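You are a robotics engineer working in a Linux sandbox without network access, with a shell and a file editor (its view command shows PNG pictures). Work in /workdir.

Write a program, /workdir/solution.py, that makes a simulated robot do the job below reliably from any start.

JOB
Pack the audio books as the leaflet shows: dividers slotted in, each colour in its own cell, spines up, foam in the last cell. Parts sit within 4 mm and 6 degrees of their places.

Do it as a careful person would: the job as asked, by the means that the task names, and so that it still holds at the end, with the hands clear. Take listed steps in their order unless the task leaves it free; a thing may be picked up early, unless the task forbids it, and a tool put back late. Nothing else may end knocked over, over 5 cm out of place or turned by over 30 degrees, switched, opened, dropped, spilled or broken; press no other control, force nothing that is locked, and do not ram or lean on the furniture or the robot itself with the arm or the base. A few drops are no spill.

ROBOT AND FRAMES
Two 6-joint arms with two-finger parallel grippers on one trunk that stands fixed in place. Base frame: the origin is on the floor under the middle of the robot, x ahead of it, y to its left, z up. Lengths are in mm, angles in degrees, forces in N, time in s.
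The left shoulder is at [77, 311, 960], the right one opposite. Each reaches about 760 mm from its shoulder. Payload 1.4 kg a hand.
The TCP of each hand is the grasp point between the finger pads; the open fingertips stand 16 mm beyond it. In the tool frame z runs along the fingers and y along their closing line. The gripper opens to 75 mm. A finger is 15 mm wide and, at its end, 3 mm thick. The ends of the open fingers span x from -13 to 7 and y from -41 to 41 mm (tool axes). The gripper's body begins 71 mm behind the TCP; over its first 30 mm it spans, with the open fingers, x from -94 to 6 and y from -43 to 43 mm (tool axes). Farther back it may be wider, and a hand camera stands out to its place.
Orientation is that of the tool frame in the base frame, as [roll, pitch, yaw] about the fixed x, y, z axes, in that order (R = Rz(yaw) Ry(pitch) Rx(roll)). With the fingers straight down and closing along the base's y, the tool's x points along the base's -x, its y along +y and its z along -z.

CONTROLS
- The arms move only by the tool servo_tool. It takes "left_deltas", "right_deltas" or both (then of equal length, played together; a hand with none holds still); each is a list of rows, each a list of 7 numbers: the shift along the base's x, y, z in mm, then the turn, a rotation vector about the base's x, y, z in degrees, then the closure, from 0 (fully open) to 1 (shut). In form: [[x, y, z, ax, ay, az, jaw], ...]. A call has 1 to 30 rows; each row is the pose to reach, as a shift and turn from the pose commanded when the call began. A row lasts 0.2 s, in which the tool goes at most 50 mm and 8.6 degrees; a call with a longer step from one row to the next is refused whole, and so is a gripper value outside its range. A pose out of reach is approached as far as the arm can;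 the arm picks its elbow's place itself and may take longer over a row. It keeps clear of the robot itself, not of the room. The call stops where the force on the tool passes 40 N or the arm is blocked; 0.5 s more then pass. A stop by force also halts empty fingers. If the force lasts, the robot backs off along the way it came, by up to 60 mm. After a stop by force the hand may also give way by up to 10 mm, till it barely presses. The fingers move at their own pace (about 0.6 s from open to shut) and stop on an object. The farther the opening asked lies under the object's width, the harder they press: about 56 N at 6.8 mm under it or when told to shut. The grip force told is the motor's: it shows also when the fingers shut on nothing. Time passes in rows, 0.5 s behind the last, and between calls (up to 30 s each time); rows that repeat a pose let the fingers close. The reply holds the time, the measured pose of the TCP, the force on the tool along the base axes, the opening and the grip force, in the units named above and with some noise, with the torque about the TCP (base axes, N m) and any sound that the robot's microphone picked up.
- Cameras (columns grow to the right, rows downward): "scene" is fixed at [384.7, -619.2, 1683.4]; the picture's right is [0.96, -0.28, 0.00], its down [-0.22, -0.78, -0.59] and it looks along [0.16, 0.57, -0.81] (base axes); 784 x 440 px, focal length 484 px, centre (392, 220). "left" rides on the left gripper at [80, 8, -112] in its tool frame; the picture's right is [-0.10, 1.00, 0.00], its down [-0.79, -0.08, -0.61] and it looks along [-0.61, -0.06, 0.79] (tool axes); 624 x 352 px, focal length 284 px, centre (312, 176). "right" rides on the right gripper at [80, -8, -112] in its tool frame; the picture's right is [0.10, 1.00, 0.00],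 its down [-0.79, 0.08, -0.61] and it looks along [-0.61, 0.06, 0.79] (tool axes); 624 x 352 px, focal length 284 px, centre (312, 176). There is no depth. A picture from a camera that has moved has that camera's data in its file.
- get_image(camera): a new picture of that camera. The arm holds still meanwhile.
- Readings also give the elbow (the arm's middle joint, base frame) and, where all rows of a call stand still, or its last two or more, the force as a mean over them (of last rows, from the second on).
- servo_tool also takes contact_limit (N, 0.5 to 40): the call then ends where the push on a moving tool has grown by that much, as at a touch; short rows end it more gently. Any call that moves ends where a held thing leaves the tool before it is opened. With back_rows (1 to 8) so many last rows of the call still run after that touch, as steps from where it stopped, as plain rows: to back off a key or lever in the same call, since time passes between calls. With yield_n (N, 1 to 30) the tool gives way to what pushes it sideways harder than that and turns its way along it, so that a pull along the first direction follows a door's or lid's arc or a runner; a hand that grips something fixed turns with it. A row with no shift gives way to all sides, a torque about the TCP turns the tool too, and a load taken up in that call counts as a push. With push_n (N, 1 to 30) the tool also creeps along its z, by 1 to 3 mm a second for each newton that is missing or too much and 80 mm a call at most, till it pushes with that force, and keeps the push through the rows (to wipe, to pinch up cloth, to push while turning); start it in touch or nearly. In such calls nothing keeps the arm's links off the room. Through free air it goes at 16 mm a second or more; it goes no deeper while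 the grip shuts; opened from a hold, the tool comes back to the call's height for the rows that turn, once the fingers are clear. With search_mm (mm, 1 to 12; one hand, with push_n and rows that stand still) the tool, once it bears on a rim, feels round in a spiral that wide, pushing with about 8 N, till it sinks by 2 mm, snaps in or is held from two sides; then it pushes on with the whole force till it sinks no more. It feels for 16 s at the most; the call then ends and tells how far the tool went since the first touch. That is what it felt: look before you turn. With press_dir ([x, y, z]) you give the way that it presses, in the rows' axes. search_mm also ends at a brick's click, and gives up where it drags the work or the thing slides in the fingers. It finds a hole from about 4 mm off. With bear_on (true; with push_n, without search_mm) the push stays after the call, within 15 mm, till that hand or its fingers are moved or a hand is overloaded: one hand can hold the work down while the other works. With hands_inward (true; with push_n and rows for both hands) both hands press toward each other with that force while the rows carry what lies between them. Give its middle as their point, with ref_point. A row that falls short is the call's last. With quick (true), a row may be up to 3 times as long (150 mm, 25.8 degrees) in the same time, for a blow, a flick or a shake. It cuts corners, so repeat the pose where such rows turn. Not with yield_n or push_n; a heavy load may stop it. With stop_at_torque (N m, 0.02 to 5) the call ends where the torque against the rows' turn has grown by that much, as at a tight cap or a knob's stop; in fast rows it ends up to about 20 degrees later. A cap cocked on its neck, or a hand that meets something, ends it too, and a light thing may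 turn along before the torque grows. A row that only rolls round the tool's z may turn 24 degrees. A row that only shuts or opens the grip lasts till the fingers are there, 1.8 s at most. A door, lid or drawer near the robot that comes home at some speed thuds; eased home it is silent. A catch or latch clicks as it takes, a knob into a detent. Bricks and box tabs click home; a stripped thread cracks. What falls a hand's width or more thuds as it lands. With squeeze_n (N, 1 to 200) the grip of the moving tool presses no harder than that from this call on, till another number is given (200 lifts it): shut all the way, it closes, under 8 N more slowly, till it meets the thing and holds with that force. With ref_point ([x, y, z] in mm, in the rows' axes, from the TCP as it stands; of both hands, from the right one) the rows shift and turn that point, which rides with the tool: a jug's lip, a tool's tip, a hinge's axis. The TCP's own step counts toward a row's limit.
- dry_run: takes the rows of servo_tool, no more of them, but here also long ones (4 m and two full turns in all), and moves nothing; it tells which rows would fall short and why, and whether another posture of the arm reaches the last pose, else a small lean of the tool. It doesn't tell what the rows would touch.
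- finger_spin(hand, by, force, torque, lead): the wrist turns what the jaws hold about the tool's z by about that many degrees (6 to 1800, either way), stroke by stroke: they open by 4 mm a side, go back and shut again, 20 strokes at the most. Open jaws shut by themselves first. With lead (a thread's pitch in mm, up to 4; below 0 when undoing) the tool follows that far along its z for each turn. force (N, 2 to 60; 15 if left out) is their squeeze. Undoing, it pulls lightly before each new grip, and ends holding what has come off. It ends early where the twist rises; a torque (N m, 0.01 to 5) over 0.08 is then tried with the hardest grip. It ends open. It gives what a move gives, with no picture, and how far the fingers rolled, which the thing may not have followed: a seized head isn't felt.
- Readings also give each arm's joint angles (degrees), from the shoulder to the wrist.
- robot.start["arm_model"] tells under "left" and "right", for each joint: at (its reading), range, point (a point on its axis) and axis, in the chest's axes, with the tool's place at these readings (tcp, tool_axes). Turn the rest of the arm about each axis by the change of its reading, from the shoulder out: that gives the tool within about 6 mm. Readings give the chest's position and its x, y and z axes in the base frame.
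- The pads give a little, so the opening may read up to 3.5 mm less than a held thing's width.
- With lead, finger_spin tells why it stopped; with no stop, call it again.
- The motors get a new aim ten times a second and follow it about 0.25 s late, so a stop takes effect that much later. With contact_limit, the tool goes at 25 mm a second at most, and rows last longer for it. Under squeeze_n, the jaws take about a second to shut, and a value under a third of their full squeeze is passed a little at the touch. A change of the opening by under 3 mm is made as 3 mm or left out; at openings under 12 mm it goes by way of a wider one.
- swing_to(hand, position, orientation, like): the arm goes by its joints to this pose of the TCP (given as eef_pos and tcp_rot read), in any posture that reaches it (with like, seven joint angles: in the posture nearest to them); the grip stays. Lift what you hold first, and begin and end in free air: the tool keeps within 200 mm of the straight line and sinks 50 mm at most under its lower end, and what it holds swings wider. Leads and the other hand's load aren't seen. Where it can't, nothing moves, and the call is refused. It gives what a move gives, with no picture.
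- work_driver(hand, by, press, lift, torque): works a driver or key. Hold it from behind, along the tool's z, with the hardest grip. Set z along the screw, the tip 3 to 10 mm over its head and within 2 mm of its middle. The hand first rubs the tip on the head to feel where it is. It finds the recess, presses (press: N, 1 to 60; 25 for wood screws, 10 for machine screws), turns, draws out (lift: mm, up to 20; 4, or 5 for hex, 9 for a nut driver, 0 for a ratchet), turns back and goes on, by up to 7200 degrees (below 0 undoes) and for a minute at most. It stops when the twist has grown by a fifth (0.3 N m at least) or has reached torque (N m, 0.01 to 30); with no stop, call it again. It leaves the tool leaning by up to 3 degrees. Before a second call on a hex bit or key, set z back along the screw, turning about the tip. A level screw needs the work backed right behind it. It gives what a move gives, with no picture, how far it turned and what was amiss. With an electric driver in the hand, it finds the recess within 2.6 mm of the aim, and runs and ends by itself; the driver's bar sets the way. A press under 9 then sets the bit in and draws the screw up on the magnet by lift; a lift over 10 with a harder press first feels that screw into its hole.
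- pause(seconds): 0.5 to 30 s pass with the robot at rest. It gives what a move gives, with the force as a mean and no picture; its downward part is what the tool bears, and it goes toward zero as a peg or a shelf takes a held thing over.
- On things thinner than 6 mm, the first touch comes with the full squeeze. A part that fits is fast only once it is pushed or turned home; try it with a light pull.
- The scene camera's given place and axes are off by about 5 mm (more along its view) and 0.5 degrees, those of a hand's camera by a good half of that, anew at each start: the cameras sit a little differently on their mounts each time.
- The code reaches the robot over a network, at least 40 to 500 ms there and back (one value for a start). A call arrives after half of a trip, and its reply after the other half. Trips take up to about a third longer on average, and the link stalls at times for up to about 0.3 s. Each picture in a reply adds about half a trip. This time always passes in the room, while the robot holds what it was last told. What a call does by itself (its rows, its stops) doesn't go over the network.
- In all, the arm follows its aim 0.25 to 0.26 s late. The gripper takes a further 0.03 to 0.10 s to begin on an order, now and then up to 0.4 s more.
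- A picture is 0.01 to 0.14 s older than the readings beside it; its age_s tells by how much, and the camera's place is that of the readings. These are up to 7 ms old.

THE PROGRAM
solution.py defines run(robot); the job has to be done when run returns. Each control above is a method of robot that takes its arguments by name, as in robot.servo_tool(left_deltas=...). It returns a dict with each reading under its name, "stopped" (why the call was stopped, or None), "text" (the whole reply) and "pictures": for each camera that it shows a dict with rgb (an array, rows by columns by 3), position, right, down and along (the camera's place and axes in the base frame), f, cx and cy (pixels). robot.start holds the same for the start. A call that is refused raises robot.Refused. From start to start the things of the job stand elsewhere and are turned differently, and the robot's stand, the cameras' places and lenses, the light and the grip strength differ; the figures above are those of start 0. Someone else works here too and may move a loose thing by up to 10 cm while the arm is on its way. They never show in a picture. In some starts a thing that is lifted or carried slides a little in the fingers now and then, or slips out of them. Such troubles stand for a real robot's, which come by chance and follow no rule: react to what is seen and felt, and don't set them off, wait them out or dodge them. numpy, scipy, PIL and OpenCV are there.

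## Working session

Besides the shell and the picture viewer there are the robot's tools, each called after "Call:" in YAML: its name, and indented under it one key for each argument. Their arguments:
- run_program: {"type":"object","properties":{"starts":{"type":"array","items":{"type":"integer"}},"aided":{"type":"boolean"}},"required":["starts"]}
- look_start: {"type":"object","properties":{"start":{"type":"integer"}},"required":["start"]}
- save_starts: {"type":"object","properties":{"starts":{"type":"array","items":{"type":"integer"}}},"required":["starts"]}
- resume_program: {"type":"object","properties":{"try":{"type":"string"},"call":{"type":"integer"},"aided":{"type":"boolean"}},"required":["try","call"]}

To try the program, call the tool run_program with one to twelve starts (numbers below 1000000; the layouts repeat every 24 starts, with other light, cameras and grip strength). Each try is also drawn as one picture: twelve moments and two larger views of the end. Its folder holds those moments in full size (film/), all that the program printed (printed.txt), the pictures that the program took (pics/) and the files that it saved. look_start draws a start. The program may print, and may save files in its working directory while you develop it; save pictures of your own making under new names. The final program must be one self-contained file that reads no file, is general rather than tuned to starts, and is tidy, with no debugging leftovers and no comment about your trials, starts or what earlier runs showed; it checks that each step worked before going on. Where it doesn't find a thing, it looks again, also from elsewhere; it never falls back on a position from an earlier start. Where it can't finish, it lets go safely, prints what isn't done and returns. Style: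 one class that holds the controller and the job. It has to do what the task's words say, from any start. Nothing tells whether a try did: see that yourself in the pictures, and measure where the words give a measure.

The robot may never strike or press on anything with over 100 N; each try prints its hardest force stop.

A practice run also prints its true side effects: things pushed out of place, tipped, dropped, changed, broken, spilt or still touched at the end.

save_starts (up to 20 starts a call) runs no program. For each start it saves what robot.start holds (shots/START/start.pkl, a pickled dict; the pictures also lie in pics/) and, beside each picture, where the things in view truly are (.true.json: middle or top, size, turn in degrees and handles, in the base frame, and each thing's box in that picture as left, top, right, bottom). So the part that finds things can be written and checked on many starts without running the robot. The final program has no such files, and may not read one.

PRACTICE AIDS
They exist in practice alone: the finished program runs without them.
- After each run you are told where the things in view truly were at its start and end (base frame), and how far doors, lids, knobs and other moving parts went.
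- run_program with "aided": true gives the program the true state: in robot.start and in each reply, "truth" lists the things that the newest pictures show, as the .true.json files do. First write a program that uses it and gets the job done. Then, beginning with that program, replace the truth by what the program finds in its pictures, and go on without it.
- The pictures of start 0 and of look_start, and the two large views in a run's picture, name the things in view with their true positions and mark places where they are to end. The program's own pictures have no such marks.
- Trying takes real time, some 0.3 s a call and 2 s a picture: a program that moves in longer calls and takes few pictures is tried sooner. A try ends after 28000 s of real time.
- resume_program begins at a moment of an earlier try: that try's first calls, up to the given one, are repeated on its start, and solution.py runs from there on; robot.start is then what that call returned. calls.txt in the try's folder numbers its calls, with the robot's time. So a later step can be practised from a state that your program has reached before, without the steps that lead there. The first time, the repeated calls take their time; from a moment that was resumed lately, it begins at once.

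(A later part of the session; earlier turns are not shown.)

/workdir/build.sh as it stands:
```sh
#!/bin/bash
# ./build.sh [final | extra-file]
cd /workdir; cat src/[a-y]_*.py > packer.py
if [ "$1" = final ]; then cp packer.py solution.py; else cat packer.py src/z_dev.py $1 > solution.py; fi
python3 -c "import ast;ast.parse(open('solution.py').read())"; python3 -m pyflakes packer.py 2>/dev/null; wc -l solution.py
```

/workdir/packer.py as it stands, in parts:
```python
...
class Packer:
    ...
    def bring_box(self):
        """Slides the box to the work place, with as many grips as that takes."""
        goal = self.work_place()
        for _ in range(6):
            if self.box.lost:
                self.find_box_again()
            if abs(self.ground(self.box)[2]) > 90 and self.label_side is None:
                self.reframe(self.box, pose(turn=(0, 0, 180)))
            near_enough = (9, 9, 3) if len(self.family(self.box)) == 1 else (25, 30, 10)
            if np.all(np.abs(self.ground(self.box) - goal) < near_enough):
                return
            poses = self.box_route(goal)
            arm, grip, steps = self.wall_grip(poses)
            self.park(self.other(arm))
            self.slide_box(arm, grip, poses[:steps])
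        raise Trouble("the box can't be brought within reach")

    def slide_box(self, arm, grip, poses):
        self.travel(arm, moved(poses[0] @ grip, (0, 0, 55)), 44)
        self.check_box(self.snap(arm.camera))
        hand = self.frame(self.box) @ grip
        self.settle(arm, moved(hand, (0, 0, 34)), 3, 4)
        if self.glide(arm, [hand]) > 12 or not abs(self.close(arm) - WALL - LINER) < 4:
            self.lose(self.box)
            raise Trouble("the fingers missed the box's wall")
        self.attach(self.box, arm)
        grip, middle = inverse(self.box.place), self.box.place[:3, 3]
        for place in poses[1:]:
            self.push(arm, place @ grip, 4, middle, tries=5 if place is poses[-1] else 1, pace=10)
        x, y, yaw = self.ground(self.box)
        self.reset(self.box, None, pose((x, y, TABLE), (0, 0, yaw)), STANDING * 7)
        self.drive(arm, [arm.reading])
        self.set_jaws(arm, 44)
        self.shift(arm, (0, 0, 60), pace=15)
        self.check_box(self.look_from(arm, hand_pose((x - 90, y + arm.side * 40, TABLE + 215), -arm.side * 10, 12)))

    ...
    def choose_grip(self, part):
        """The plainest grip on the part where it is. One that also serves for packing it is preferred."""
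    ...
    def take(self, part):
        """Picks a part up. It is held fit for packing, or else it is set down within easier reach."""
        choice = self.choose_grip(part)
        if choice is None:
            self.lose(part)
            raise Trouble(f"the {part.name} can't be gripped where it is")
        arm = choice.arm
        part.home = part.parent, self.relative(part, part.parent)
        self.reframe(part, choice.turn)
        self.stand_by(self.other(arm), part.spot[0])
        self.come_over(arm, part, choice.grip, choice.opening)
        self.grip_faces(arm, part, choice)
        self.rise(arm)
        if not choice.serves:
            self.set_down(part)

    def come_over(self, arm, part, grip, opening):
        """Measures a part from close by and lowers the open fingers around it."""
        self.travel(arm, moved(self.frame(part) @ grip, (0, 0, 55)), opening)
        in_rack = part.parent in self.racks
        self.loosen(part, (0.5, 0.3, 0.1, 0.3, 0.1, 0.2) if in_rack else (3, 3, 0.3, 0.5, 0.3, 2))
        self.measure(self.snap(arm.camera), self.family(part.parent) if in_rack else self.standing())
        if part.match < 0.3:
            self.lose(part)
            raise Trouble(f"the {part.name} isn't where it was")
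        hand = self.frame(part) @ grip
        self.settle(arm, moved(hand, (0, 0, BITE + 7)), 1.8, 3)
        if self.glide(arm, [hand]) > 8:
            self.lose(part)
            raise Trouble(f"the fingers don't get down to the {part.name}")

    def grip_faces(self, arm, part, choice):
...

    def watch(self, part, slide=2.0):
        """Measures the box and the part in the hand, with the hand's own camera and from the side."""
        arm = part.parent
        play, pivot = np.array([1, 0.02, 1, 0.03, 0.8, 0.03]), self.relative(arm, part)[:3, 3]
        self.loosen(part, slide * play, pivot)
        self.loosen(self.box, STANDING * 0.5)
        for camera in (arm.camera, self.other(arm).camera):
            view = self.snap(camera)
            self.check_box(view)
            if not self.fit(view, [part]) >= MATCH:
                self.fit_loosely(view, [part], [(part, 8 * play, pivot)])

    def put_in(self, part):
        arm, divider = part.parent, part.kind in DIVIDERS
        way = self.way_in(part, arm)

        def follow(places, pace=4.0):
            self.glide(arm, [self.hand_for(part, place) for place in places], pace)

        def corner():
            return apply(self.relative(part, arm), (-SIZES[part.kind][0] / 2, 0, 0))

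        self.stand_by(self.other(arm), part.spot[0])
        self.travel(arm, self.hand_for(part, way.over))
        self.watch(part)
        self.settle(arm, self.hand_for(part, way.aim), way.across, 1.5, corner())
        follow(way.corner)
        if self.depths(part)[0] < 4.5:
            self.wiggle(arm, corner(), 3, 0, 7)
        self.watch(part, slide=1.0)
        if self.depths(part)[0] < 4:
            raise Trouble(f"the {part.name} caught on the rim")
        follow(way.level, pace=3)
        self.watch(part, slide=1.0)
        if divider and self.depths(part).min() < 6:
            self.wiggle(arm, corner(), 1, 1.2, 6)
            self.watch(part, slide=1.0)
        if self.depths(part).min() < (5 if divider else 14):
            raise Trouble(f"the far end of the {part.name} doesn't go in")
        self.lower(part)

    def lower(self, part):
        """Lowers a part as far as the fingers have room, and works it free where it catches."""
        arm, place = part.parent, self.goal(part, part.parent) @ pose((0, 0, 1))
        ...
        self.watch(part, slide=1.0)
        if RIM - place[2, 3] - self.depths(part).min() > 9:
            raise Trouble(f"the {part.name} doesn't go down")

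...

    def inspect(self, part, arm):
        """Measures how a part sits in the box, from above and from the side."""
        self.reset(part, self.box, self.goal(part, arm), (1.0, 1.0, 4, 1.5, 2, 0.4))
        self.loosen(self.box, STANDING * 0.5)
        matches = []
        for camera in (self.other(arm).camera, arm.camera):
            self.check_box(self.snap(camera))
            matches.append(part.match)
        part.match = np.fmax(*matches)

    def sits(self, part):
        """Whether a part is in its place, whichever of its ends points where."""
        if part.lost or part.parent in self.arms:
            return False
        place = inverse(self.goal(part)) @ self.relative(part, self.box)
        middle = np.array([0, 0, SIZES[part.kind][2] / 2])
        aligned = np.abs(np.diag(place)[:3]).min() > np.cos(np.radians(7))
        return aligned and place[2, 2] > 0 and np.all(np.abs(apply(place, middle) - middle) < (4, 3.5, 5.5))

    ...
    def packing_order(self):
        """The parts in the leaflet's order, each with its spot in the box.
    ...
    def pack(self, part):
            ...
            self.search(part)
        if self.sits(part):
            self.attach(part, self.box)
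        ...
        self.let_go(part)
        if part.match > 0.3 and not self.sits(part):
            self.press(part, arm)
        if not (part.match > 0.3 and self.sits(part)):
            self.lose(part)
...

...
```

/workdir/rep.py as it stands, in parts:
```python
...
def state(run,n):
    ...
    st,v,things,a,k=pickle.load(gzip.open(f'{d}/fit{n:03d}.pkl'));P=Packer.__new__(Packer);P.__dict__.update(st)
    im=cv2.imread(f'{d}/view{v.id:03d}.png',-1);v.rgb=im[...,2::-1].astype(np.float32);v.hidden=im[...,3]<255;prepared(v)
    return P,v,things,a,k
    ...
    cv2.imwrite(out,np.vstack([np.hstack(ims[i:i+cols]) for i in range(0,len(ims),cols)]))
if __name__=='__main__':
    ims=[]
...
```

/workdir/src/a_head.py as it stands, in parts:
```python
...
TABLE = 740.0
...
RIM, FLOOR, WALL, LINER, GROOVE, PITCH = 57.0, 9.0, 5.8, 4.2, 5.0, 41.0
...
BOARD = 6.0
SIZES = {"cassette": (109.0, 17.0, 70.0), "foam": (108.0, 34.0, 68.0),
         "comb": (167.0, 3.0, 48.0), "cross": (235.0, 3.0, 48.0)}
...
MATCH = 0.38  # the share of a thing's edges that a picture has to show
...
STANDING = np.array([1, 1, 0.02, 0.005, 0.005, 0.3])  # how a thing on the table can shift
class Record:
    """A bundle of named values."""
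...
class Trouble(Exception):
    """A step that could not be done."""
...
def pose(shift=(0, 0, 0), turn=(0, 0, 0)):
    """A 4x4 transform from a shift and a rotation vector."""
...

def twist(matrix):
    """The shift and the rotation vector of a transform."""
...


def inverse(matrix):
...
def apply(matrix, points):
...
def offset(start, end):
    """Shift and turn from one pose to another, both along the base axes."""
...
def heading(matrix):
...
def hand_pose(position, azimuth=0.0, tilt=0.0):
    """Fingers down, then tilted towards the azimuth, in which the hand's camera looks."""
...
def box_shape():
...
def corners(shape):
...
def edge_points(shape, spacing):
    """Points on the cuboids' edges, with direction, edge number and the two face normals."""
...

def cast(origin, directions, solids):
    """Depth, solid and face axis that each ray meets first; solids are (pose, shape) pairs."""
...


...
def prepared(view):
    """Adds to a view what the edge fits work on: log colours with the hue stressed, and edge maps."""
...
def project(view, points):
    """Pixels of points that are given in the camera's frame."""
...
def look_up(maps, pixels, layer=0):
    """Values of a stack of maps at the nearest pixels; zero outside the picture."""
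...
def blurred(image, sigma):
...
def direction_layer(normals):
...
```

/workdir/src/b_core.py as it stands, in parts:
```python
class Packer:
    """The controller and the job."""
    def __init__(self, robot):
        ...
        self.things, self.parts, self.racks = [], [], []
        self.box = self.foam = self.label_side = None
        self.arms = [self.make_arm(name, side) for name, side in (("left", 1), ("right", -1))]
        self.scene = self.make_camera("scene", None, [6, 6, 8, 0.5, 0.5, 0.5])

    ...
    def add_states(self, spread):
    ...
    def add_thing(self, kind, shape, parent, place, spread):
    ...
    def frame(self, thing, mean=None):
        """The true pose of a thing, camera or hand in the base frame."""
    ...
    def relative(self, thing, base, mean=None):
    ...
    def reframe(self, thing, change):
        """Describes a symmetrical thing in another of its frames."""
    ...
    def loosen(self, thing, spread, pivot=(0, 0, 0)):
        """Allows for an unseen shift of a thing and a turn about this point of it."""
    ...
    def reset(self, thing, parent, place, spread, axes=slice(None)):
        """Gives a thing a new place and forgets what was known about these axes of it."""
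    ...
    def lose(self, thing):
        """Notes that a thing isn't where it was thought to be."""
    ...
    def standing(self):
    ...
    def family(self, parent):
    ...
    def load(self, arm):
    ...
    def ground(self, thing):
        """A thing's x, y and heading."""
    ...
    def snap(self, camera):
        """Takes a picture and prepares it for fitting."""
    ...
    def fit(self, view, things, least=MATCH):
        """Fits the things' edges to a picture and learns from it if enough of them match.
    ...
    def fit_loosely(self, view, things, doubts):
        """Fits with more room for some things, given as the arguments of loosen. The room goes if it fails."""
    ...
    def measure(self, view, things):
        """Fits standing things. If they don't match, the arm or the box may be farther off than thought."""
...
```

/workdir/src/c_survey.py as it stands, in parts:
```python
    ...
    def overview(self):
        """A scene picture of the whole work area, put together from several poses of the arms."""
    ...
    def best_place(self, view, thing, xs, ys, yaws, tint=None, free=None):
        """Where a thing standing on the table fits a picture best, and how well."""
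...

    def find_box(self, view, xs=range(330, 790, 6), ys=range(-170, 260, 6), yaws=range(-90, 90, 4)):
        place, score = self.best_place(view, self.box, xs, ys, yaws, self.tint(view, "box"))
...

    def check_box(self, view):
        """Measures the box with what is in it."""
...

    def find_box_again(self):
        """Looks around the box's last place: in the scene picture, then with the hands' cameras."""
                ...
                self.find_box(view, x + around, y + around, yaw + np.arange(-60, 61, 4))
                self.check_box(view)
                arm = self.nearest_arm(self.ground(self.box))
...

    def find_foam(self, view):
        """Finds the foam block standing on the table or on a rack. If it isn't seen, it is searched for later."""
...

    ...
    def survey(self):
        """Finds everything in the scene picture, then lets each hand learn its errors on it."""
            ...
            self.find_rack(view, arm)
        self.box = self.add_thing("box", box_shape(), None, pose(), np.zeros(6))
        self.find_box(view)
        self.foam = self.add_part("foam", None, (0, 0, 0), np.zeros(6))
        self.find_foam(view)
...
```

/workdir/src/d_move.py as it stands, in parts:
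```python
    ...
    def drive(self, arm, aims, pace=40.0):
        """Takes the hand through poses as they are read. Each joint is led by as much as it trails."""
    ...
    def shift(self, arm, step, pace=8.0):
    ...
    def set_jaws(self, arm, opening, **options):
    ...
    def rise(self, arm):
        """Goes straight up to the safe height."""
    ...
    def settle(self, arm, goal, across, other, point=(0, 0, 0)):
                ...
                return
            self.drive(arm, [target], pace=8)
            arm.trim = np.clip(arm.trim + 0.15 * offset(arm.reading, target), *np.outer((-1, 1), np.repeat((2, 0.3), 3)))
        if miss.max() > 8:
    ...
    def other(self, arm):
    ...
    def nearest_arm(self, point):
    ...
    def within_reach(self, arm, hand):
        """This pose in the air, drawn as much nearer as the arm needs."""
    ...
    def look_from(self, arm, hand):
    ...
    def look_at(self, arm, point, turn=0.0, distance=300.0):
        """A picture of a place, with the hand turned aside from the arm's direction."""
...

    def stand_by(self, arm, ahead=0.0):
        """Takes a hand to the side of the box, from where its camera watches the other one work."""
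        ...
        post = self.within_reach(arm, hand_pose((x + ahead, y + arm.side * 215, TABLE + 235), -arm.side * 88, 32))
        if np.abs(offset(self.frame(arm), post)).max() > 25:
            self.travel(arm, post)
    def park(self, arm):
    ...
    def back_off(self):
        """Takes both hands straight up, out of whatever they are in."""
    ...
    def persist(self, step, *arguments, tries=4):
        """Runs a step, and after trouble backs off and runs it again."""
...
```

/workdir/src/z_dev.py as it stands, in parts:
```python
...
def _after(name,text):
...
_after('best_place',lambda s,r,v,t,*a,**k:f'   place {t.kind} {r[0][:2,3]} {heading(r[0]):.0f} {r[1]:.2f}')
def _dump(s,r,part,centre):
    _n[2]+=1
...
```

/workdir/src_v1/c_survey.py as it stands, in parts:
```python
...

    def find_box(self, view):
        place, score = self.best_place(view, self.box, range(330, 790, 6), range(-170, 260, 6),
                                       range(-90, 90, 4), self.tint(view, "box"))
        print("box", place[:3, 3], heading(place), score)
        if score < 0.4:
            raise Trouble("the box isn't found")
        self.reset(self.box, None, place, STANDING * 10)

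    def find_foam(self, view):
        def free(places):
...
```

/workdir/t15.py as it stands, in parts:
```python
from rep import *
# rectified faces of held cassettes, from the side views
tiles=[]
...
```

View /workdir/v/m.png

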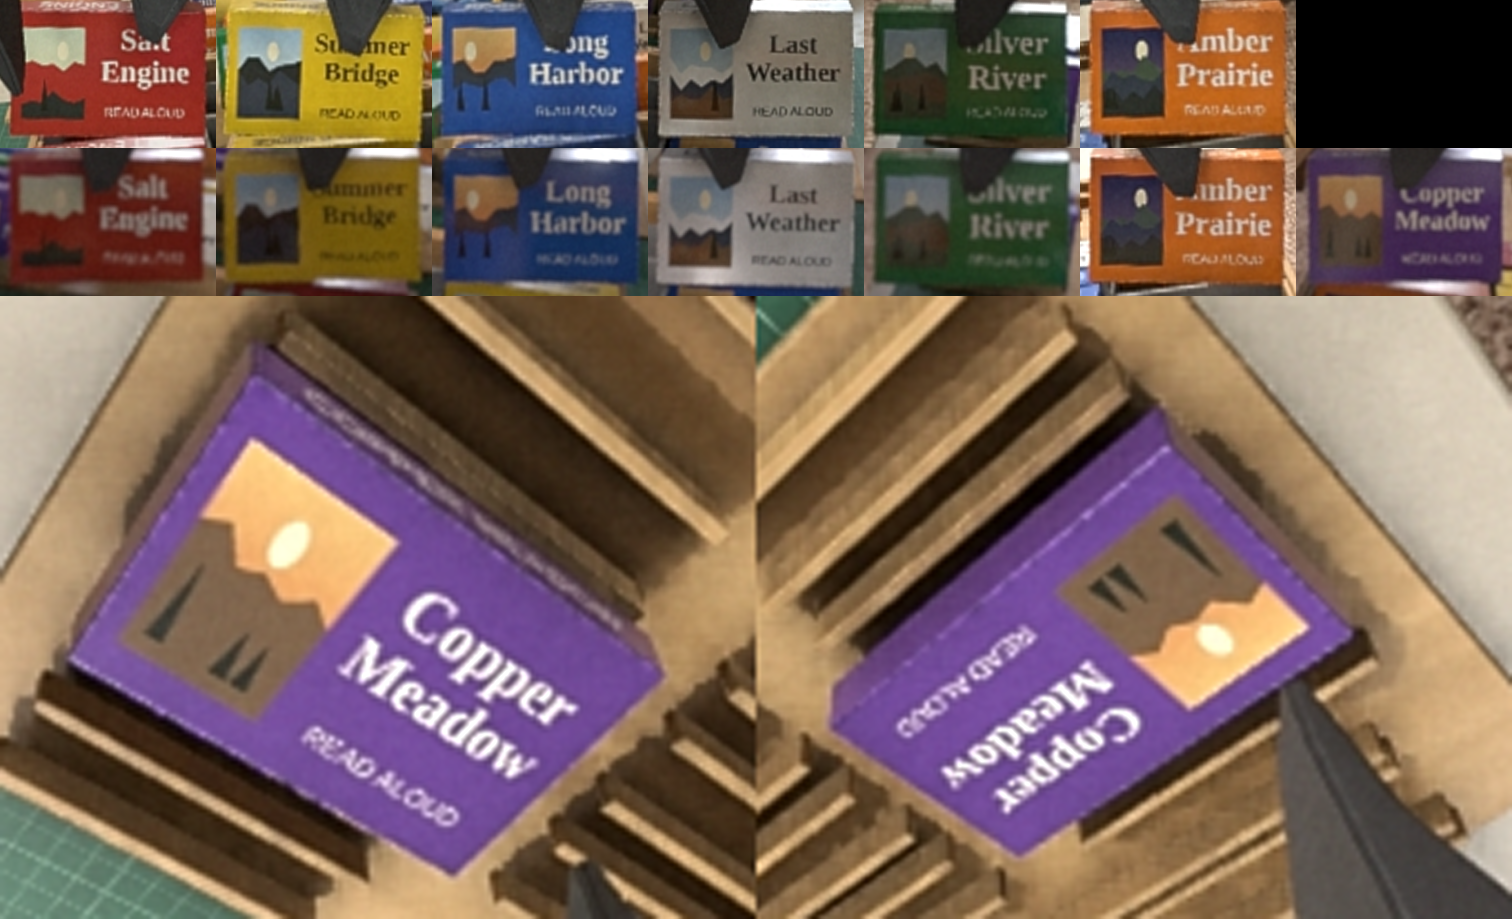

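```bash
cd /workdir; cat > ed.py <<'EOF'
def sub(path,old,new,cnt=1):
    s=open(path).read();assert old in s,(path,old[:60]);open(path,'w').write(s.replace(old,new,cnt))
def between(path,a,b,new):
    s=open(path).read();i=s.index(a);j=s.index(b,i) if b else len(s);open(path,'w').write(s[:i]+new+s[j:])
A,B,C,S,D,E,F,G,H,Z=['src/'+n+'.py' for n in'a_head b_core c_survey c_tsearch d_move e_box f_take g_put h_job z_dev'.split()]
EOF
cat > src/c_tsearch.py <<'EOF'

    # ------------------------------------------------------------ searching for a part that has fallen or was moved

    def search(self, part):
        """Looks for a part around its last place, then all over the table."""
        last = self.frame(part)
        elsewhere = [self.ground(holder) + (ahead, 0, 0) for ahead in (0, 190) for holder in (*self.racks, self.box)]
        for number, centre in enumerate([last[:3, 3], *elsewhere]):
            views = self.search_views(part, centre)
            if self.locate(part, views, centre, heading(last), 80 if number else 45):
                return
        raise Trouble(f"the {part.name} isn't found")

    def search_views(self, part, centre):
        """Pictures of a place from three sides, with the part's colour and the depth of the known things."""
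        arm, views = self.nearest_arm(centre), []
        self.park(self.other(arm))
        for turn in (-55, 55, 0):
            view = self.look_at(arm, centre, turn)
            self.measure(view, self.standing())
            view.camera = Record(kind="camera", name=arm.name, parent=None, place=self.frame(arm.camera),
                                 states=self.certain)
            views.append(view)
        return views

    def add_evidence(self, view, part):
        things = self.standing()
        rows, columns = np.mgrid[:view.hidden.shape[0]:2, :view.hidden.shape[1]:2]
        rays = np.c_[(np.c_[columns.ravel(), rows.ravel()] - view.centre) / view.focal, np.ones(rows.size)]
        depth, solid, _ = cast(np.zeros(3), rays, [(self.relative(thing, view.camera), thing.shape) for thing in things])
        depth += np.array([-4 if thing in self.parts else 5 for thing in things])[solid]
        view.depth = cv2.resize(np.minimum(depth, 2000).reshape(rows.shape), view.hidden.shape[::-1],
                                interpolation=cv2.INTER_NEAREST) * ~view.hidden
        tint = 2 * self.tint(view, part.colour)
        view.tint = tint - 0.15 - 0.7 * blurred(tint, 40)

    def pose_scores(self, views, size, places, fine=False):
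        """How well a block of this size suits the views at each pose of its middle, by colour and by edges."""
        faces, edges = face_points(size, 16), edge_points(np.outer((-0.5, 0.5), size)[None], 13)
        scores = np.zeros(len(places))
        for view in views:
            matrices = (inverse(self.frame(view.camera)) @ places).astype(np.float32)
            turns, shifts = matrices[:, :3, :3].swapaxes(1, 2), matrices[:, None, :3, 3]
            eyes = -shifts @ matrices[:, :3, :3]
            points = faces.point.astype(np.float32) @ turns + shifts
            pixels, depths = project(view, points), np.maximum(points[..., 2], 100)
            areas = np.maximum(np.sum((eyes - faces.point) * faces.area, axis=2), 0) * view.focal ** 2 / depths ** 3
            seen = depths < look_up(view.depth[None], pixels)
            scores += np.sum(seen * areas * look_up(view.tint[None], pixels), axis=1) / 15
            points = edges.point.astype(np.float32) @ turns + shifts
            pixels = project(view, points)
            tangents = project(view, points + edges.along.astype(np.float32) @ turns) - pixels
            layers = direction_layer(tangents.reshape(-1, 2) @ [[0, 1], [-1, 0]]).reshape(len(places), -1)
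            outline = ((eyes - edges.point) * edges.normals > 0).sum(2)
            seen = (points[..., 2] < look_up(view.depth[None], pixels)) * np.array([0, 1, 0.4])[outline]
            scores += 13 * np.sum(seen * np.linalg.norm(tangents, axis=2)
                                  * look_up(view.fine if fine else view.coarse, pixels, layers), axis=1)
        return scores

    def likely_poses(self, views, size, centre, yaw, spread):
        """The few best poses of a block's middle: out of many drawn around a place, then improved step by step."""
        random, count = self.random, 40000

        def mixed(shares, *choices):
            return np.choose(random.choice(len(shares), count, p=shares), choices)

        def lowest(places):
            return places[:, 2, 3] - np.abs(places[:, 2, :3]) @ size / 2

        anyhow, about = random.uniform(-90, 90, (3, count)), random.normal(size=(3, count))
        angles = np.c_[mixed((0.3, 0.3, 0.4), 0, 90, anyhow[0]),
                       mixed((0.5, 0.45, 0.05), 0, 10 * about[1], anyhow[1]),
                       mixed((0.3, 0.3, 0.4), yaw + 3 * about[2], yaw + 15 * about[2], anyhow[2])]
        places = poses(np.c_[centre[:2] + spread * random.normal(size=(count, 2)), np.zeros(count)],
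                       Rotation.from_euler("xyz", angles, degrees=True))
        places[:, 2, 3] = TABLE - lowest(places) + mixed((0.2, 0.3, 0.3, 0.2), 0, BOARD, BOARD + 14,
                                                         random.uniform(0, 80, count))
        scores = np.concatenate([self.pose_scores(views, size, part) for part in np.array_split(places, 10)])
        places = places[np.argsort(-scores)[:200]]
        for step, kept in zip(np.geomspace(7, 0.5, 16), np.geomspace(200, 20, 16).astype(int)):
            noise = step * random.normal(size=(kept, 30, 6)) * (random.uniform(size=(kept, 30, 6)) < 0.5)
            noise[:, 0], noise = 0, noise.reshape(-1, 6)
            trials = np.repeat(places[:kept], 30, axis=0) @ poses(
                noise[:, :3], Rotation.from_rotvec(noise[:, 3:] * 2 / size[[2, 0, 0]]))
            trials[:, 2, 3] += np.maximum(TABLE - lowest(trials), 0)
            scores = self.pose_scores(views, size, trials, step < 1.3).reshape(kept, -1)
            places = trials[np.arange(kept) * 30 + scores.argmax(1)][np.argsort(-scores.max(1))]
        return places

    def locate(self, part, views, centre, yaw, spread):
        """Finds a part's pose in the views, and which of its long edges is its top."""
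        size = np.array(SIZES[part.kind])
        for view in views:
            self.add_evidence(view, part)
        middle = self.likely_poses(views, size, centre, yaw, spread)[0]
        ways = [middle @ pose(turn=(roll, 0, 0)) @ pose((0, 0, -size[2] / 2)) for roll in (0, 180)]
        place = max(ways, key=lambda way: self.marks_seen(part, views, way) + 0.15 * way[2, 2])
        self.reset(part, None, place, (2, 2, 2, 2, 1, 1))
        matches = [self.fit(view, [part]) for view in views]
        colour = self.pose_scores(views, size, middle[None], fine=True)[0]
        part.lost = not (np.sum(np.nan_to_num(matches)) > 1.0 and colour > 60)
        return not part.lost

    def marks_seen(self, part, views, place):
        """How much the picture on a cassette's face, or a divider's slots, stand out where this pose has them."""
        length, thickness, height = SIZES[part.kind]
        plain = [(x, z) for x in np.linspace(3 - length / 2, length / 2 - 3, 12) for z in (3, height - 3)]
        marks = {"cassette": itertools.product(range(15, 47, 5), range(12, 60, 6)), "foam": plain,
                 "comb": itertools.product((-PITCH, 0, PITCH), range(28, 46, 2)),
                 "cross": itertools.product((0,), range(3, 22))}[part.kind]
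        marks, contrasts = list(marks), [0]
        for view in views:
            matrix = inverse(self.frame(view.camera)) @ place
            eye = apply(inverse(matrix), (0, 0, 0))
            face, colours = np.sign(eye[1]), []
            for spots in (plain, marks):
                points = apply(matrix, [(face * x, face * thickness / 2, z) for x, z in spots])
                pixels = project(view, points)
                column, row = np.rint(pixels[points[:, 2] < look_up(view.depth[None], pixels)]).astype(int).T
                colours.append(view.features[row, column])
            if min(map(len, colours)) > 6:
                unlike = np.linalg.norm(colours[1] - np.median(colours[0], axis=0), axis=1)
                contrasts.append(np.tanh(unlike / 0.6).mean() * abs(eye[1]) / np.linalg.norm(eye))
        return sum(contrasts) * (part.kind != "foam")
EOF
python3 - <<'EOF'
from ed import *
sub(A,'def twist(matrix)','''def poses(shifts, turns):
    matrices = np.tile(np.eye(4), (len(shifts), 1, 1))
    matrices[:, :3, :3], matrices[:, :3, 3] = turns.as_matrix(), shifts
    return matrices


def twist(matrix)''')
sub(A,'def cast(origin','''def face_points(size, spacing):
    """Points on the faces of a block around the origin, each with its share of the area along the normal."""
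    counts, rows = np.ceil(size / spacing).astype(int), []
    for axis, side in itertools.product(range(3), (-1, 1)):
        lines = [(np.arange(count) + 0.5) / count - 0.5 for count in counts]
        lines[axis] = [side / 2]
        area = side * np.eye(3)[axis] * np.prod(np.delete(size / counts, axis))
        rows += [np.r_[size * point, area] for point in itertools.product(*lines)]
    return Record(point=np.array(rows)[:, :3], area=np.array(rows)[:, 3:])


def cast(origin''')
sub(B,"        self.box = self.foam = self.label_side = None\n","        self.box = self.foam = self.label_side = None\n        self.certain = self.add_states(np.zeros(6))\n")
between(C,'    def check_box(self','    def find_foam','''    def check(self, view, holder):
        """Measures the box or a rack with what is in it."""
        if self.measure(view, self.family(holder)) < MATCH - 0.05:
            self.lose(holder)
            raise Trouble(f"the {holder.name} isn't where it was")

    def find_again(self, holder):
        """Looks around the last place of the box or a rack: in the scene picture, then with the hands' cameras."""
        x, y, yaw = self.ground(holder)
        around = np.arange(-130, 131, 5)
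        whole = Record(kind=holder.kind, parent=None, place=pose(), states=self.certain, shape=np.vstack(
            [holder.shape] + [np.sort(apply(self.relative(part, holder), corners(part.shape)), axis=0)[None, [0, -1]]
                              for part in self.family(holder)[1:]]))
        for arm in (None, *self.arms):
            if arm is not None:
                self.park(self.other(arm))
            view = self.overview() if arm is None else self.look_at(arm, np.array([x, y]), distance=380)
            place, _ = self.best_place(view, whole, x + around, y + around, yaw + np.arange(-45, 46, 3))
            self.reset(holder, None, place, STANDING * 8)
            try:
                self.check(view, holder)
                arm = self.nearest_arm(place[:, 3])
                self.park(self.other(arm))
                return self.check(self.look_at(arm, place[:, 3]), holder)
            except Trouble:
                self.back_off()
        self.reset(holder, None, pose((x, y, TABLE), (0, 0, yaw)), np.zeros(6))
        holder.lost = True
        raise Trouble(f"the {holder.name} isn't found again")

''')
between(C,'    def find_box(self','    def check(self','''    def find_box(self, view):
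        self.box = self.add_thing("box", box_shape(), None, pose(), np.zeros(6))
        place, score = self.best_place(view, self.box, range(330, 790, 6), range(-170, 260, 6), range(-90, 90, 4),
                                       self.tint(view, "box"))
        if score < 0.35:
            raise Trouble("the box isn't found")
        self.reset(self.box, None, place, STANDING * 10)

''')
sub(C,'''        self.box = self.add_thing("box", box_shape(), None, pose(), np.zeros(6))
        self.find_box(view)
''','''        self.find_box(view)
''')
sub(E,'self.find_box_again()','self.find_again(self.box)')
sub(E,'self.check_box(self.snap(arm.camera))','self.check(self.snap(arm.camera), self.box)')
sub(E,'self.check_box(self.look_from(arm, hand_pose((x - 90, y + arm.side * 40, TABLE + 215), -arm.side * 10, 12)))','self.check(self.look_from(arm, hand_pose((x - 90, y + arm.side * 40, TABLE + 215), -arm.side * 10, 12)), self.box)')
sub(E,'self.check_box(view)','self.check(view, self.box)')
between(D,'    def stand_by','        if np.abs(offset(self.frame(arm), post))','''    def stand_by(self, arm, spot=(0, 0)):
        """Takes a hand to the side of the box, from where its camera watches the other one work at this spot."""
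        x, y, _ = apply(self.frame(self.box), (spot[0], 0.6 * spot[1], 0))
        post = self.within_reach(arm, hand_pose((x, y + arm.side * 228, TABLE + 235), -arm.side * 88, 32))
''')
sub(F,'part.spot[0])','part.spot)');sub(G,'part.spot[0])','part.spot)')
sub(F,"        part.home = part.parent, self.relative(part, part.parent)\n","")
between(F,'        in_rack = part.parent in self.racks','            self.lose(part)','''        in_rack = part.parent in self.racks
        self.loosen(part, (0.5, 0.3, 0.1, 0.3, 0.1, 0.2) if in_rack else (2, 2, 1, 1, 0.5, 1))
        view = self.snap(arm.camera)
        if in_rack:
            self.check(view, part.parent)
        else:
            self.measure(view, self.standing())
        if part.match < 0.3:
''')
between(G,'        for camera in (arm.camera, self.other(arm).camera):\n            view = self.snap(camera)','    def put_in','''        for view in self.views_of_box(arm)[::-1]:
            if not self.fit(view, [part]) >= MATCH:
                self.fit_loosely(view, [part], [(part, 8 * play, pivot)])

''')
sub(G,'''    def watch(self''','''    def views_of_box(self, arm):
        """Measures the box from the side and with the working hand's camera, and returns both views."""
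        self.loosen(self.box, STANDING * 0.5)
        side, own = self.snap(self.other(arm).camera), self.snap(arm.camera)
        self.check(side, self.box)
        self.fit(own, self.family(self.box))
        return side, own

    def watch(self''')
sub(G,'''        self.loosen(part, slide * play, pivot)
        self.loosen(self.box, STANDING * 0.5)
''','''        self.loosen(part, slide * play, pivot)
''')
sub(G,"if RIM - place[2, 3] - self.depths(part).min() > 9:","if RIM - place[2, 3] - self.depths(part).min() > 14:")
between(G,'    def inspect','    def sits','''    def inspect(self, part, arm):
        """Measures how a part sits in the box. One whose end rests on the rim is lost."""
        goal, half = self.goal(part, arm), SIZES[part.kind][0] / 2
        self.reset(part, self.box, goal, (1, 1, 2.5, 1.5, 1.5, 0.4))
        side, own = self.views_of_box(arm)
        seated = [self.fit(view, [part], least=np.inf) for view in (side, own)]
        kept, tilted = (self.mean.copy(), self.covariance.copy()), []
        for end in (-1, 1):
            turn = (0, end * np.degrees(np.arcsin((RIM - FLOOR) / 2 / half)), 0)
            self.reset(part, self.box, goal @ pose((end * half, 0, 0), turn) @ pose((-end * half, 0, 0)),
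                       (4, 1, 3, 1.5, 3, 0.4))
            tilted.append(self.fit(side, [part], least=np.inf))
        part.place, (self.mean, self.covariance), part.match = goal, kept, np.fmax(*seated)
        if not part.match > 0.3 or np.fmax(*tilted) > max(seated[0], 0.35) + 0.12:
            self.lose(part)

''')
between(H,'        if self.box.lost:','        if self.sits(part):','''        for rack in self.racks:
            if rack.lost:
                self.find_again(rack)
        if self.box.lost:
            self.bring_box()
        if part.lost:
            self.search(part)
''')
sub(H,"if part.match > 0.3 and not self.sits(part):","if not (part.lost or self.sits(part)):")
sub(H,"if not (part.match > 0.3 and self.sits(part)):","if not self.sits(part):")
sub(D,'''            self.drive(arm, [target], pace=8)
''','''            self.drive(arm, [target], pace=8)
''')
sub(Z,"def _dump(","""_after('locate',lambda s,r,p,*a:f'FOUND {r} {p.name} {twist(s.frame(p))} m={p.match:.2f}')
_drive=Packer.drive
def _drive2(s,arm,aims,pace=40.):
    r=_drive(s,arm,aims,pace)
    if sys._getframe(1).f_code.co_name=='settle': print('      try',twist(inverse(aims[-1])@arm.reading),arm.trim)
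    return r
Packer.drive=_drive2
def _dump(""")
EOF
cat > ex5.py <<'EOF'
def _main(P):
    rng=np.random.default_rng(int(abs(P.robot.start['left_eef_pos'][2])*10))
    P.survey();P.persist(P.read_label,tries=6);order=P.packing_order()
    dropdiv=rng.uniform()<2
    for k,part in enumerate(order):
        try:
            if k<4 and k%2 or k>=4 and k%3!=1 or k==18:
                c=P.choose_grip(part)
                if c is None or part.lost: continue
                arm=c.arm;P.reframe(part,c.turn);P.stand_by(P.other(arm),part.spot);P.come_over(arm,part,c.grip,c.opening);P.grip_faces(arm,part,c)
                h=rng.uniform(25,90);P.shift(arm,(0,0,h),12);P.shift(arm,(rng.normal()*8,rng.normal()*7,0))
                P.lose(part);P.set_jaws(arm,SIZES[part.kind][1]+25);print('DROP',part.name,round(h));P.rise(arm)
                centre=P.frame(part)[:3,3];yaw=heading(P.frame(part))
                t=time.process_time();P.locate(part,P.search_views(part,centre),centre,yaw,45);print('time',time.process_time()-t)
            else: P.persist(P.pack,part,tries=2)
        except Trouble as t:
            print('TROUBLE',t);P.back_off()
            for arm in P.arms:
                if P.load(arm): P.lose(P.load(arm));P.set_jaws(arm,75)
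EOF
./build.sh ex5.py; export OMP_NUM_THREADS=1 OPENBLAS_NUM_THREADS=1; cat > t16.py <<'EOF'
from rep import *
def load_search(d,n):
    st,views,part,centre,truth=pickle.load(gzip.open(f'{d}/search{n:02d}.pkl'));P=Packer.__new__(Packer);P.__dict__.update(st)
    if not hasattr(P,'certain'): P.certain=P.add_states(np.zeros(6))
    for v in views:
        im=cv2.imread(f'{d}/view{v.id:03d}.png',-1);v.rgb=im[...,2::-1].astype(np.float32);v.hidden=im[...,3]<255;prepared(v)
        if hasattr(v,'eye'): v.camera=Record(kind='camera',name='x',parent=None,place=inverse(v.eye),states=P.certain)
    return P,views,part,centre,truth
def show(P,v,part,tint=False):
    size=np.array(SIZES[part.kind]);c=project(v,apply(P.relative(part,v.camera),(0,0,size[2]/2)))
    im=cv2.resize(v.rgb.astype(np.uint8)[...,::-1],None,fx=2,fy=2,interpolation=cv2.INTER_CUBIC)
    if tint: im=cv2.resize(np.dstack([np.clip(v.tint*(v.depth>0)*170+85,0,255).astype(np.uint8)]*3),None,fx=2,fy=2)
    C=corners(part.shape);px=(project(v,apply(P.relative(part,v.camera),C))+.5)*2
    for a in range(8):
        for b in range(a):
            if np.sum(C[a]!=C[b])==1: cv2.line(im,tuple(px[a].astype(int)),tuple(px[b].astype(int)),(0,0,255) if min(C[a,2],C[b,2])>1 else (0,255,255),2)
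    x=int(np.clip(c[0]*2-220,0,im.shape[1]-440));y=int(np.clip(c[1]*2-200,0,im.shape[0]-400))
    return cv2.resize(im[y:y+400,x:x+440],(198,180),interpolation=cv2.INTER_AREA)
if __name__=='__main__':
    rows=[]
    for spec in sys.argv[2:]:
        d,ns=spec.split(':');d='runs/'+d
        for n in (map(int,ns.split(',')) if ns else range(1,len(glob.glob(d+'/search*'))+1)):
            P,views,part,centre,truth=load_search(d,n);t=time.time();part.lost=True
            ok=P.locate(part,views,centre,heading(P.frame(part)),45);M=P.frame(part);size=np.array(SIZES[part.kind]);mid=M@pose((0,0,size[2]/2))
            flip=mid@pose(turn=(180,0,0))@pose((0,0,-size[2]/2))
            print(d[5:],n,part.name[:6],ok,np.round(mid[:3,3]),'up %.2f'%M[2,2],'score %.0f'%P.pose_scores(views,size,mid[None],True)[0],np.array([P.fit(v,[part],9) for v in views]),'marks %.2f %.2f'%(P.marks_seen(part,views,M),P.marks_seen(part,views,flip)),'%.1fs'%(time.time()-t))
            r=np.hstack([show(P,v,part) for v in views]+[show(P,views[2],part,True)]);cv2.putText(r,f'{d[-2:]}:{n}',(2,14),0,.5,(255,255,255),2);rows.append(r)
    if len(rows)%2: rows.append(rows[0]*0)
    cv2.imwrite(sys.argv[1],np.vstack([np.hstack(rows[i:i+2]) for i in range(0,len(rows),2)]))
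EOF
python3 t16.py v/m.png 014_start55:1 010_start58:1 010_start55:1 010_start49:1
```

```text
1798 solution.py
014_start55 1 purple True [424. 337. 768.] up -0.04 score 526 [0.76 0.51 0.65] marks 2.05 1.02 4.3s
010_start58 1 purple True [417. 278. 781.] up 1.00 score 443 [0.78 0.68 0.64] marks 0.79 0.74 4.1s
010_start55 1 purple True [413. 264. 781.] up 1.00 score 455 [0.88 0.73 0.86] marks 0.85 0.72 4.0s
010_start49 1 cross  True [456. -41. 776.] up 1.00 score 1166 [0.44 0.35 0.32] marks 0.37 0.17 4.8s
```

View /workdir/v/m.png

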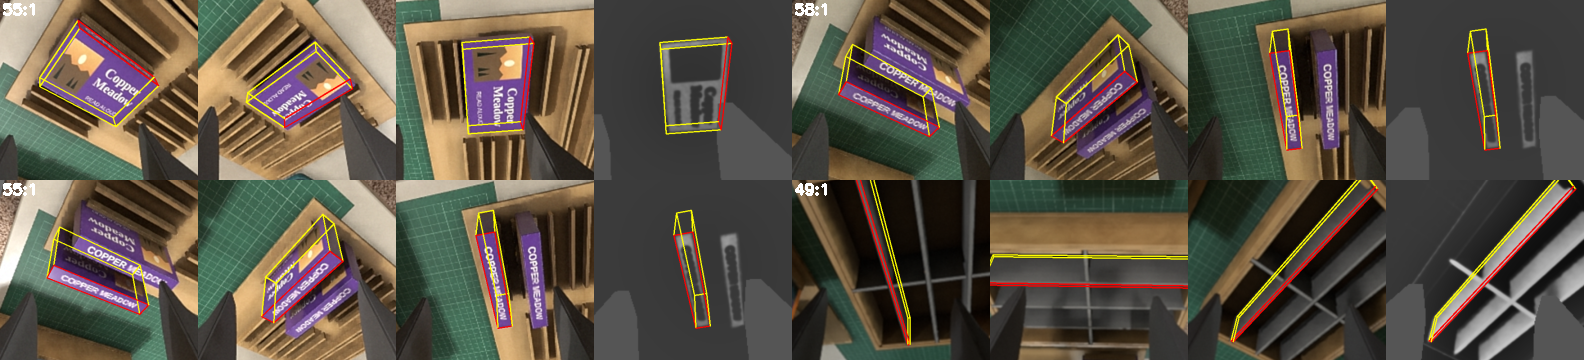

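```bash
cd /workdir && ls && wc -l src/*.py && cat build.sh summ.sh ex5.py
```

```text
an1.py
build.sh
cal0.py
cal1.py
cal2.py
cal3.py
cal4.py
cal5.py
crop.py
ed.py
ex2.py
ex3.py
ex4.py
ex5.py
exlib.py
geo0.py
kin.py
mont.py
offl.py
packer.py
pics
plot.py
rect.py
rep.py
runs
shots
solution.py
src
src_v1
src_v2
start0
summ.sh
t1.py
t10.py
t11.py
t12.py
t13.py
t14.py
t15.py
t16.py
t2.py
t3.py
t4.py
t5.py
t6.py
t7.py
t8.py
t9.py
top.py
v
vis.py
  351 src/a_head.py
  432 src/b_core.py
  186 src/c_survey.py
  124 src/c_tsearch.py
  193 src/d_move.py
  103 src/e_box.py
  110 src/f_take.py
  143 src/g_put.py
   63 src/h_job.py
   74 src/z_dev.py
 1779 total
#!/bin/bash
# ./build.sh [final | extra-file]
cd /workdir; cat src/[a-y]_*.py > packer.py
if [ "$1" = final ]; then cp packer.py solution.py; else cat packer.py src/z_dev.py $1 > solution.py; fi
python3 -c "import ast;ast.parse(open('solution.py').read())"; python3 -m pyflakes packer.py 2>/dev/null; wc -l solution.py
#!/bin/bash
# ./summ.sh RUN [lines]
for d in runs/$1_start*; do echo "== $d $(grep -c INSPECT $d/log.txt) inspected; reach: $(grep -c 'out of reach' $d/log.txt)"; grep -E 'Not done|Trying|packed|Error|stopped in|SEARCH|FOUND|False|lean=-?[1-9]' $d/log.txt | sed 's/the commanded pose is now the measured one//' | cut -c1-150 | head -${2:-7}; done
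def _main(P):
    rng=np.random.default_rng(int(abs(P.robot.start['left_eef_pos'][2])*10))
    P.survey();P.persist(P.read_label,tries=6);order=P.packing_order()
    dropdiv=rng.uniform()<2
    for k,part in enumerate(order):
        try:
            if k<4 and k%2 or k>=4 and k%3!=1 or k==18:
                c=P.choose_grip(part)
                if c is None or part.lost: continue
                arm=c.arm;P.reframe(part,c.turn);P.stand_by(P.other(arm),part.spot);P.come_over(arm,part,c.grip,c.opening);P.grip_faces(arm,part,c)
                h=rng.uniform(25,90);P.shift(arm,(0,0,h),12);P.shift(arm,(rng.normal()*8,rng.normal()*7,0))
                P.lose(part);P.set_jaws(arm,SIZES[part.kind][1]+25);print('DROP',part.name,round(h));P.rise(arm)
                centre=P.frame(part)[:3,3];yaw=heading(P.frame(part))
                t=time.process_time();P.locate(part,P.search_views(part,centre),centre,yaw,45);print('time',time.process_time()-t)
            else: P.persist(P.pack,part,tries=2)
        except Trouble as t:
            print('TROUBLE',t);P.back_off()
            for arm in P.arms:
                if P.load(arm): P.lose(P.load(arm));P.set_jaws(arm,75)
```

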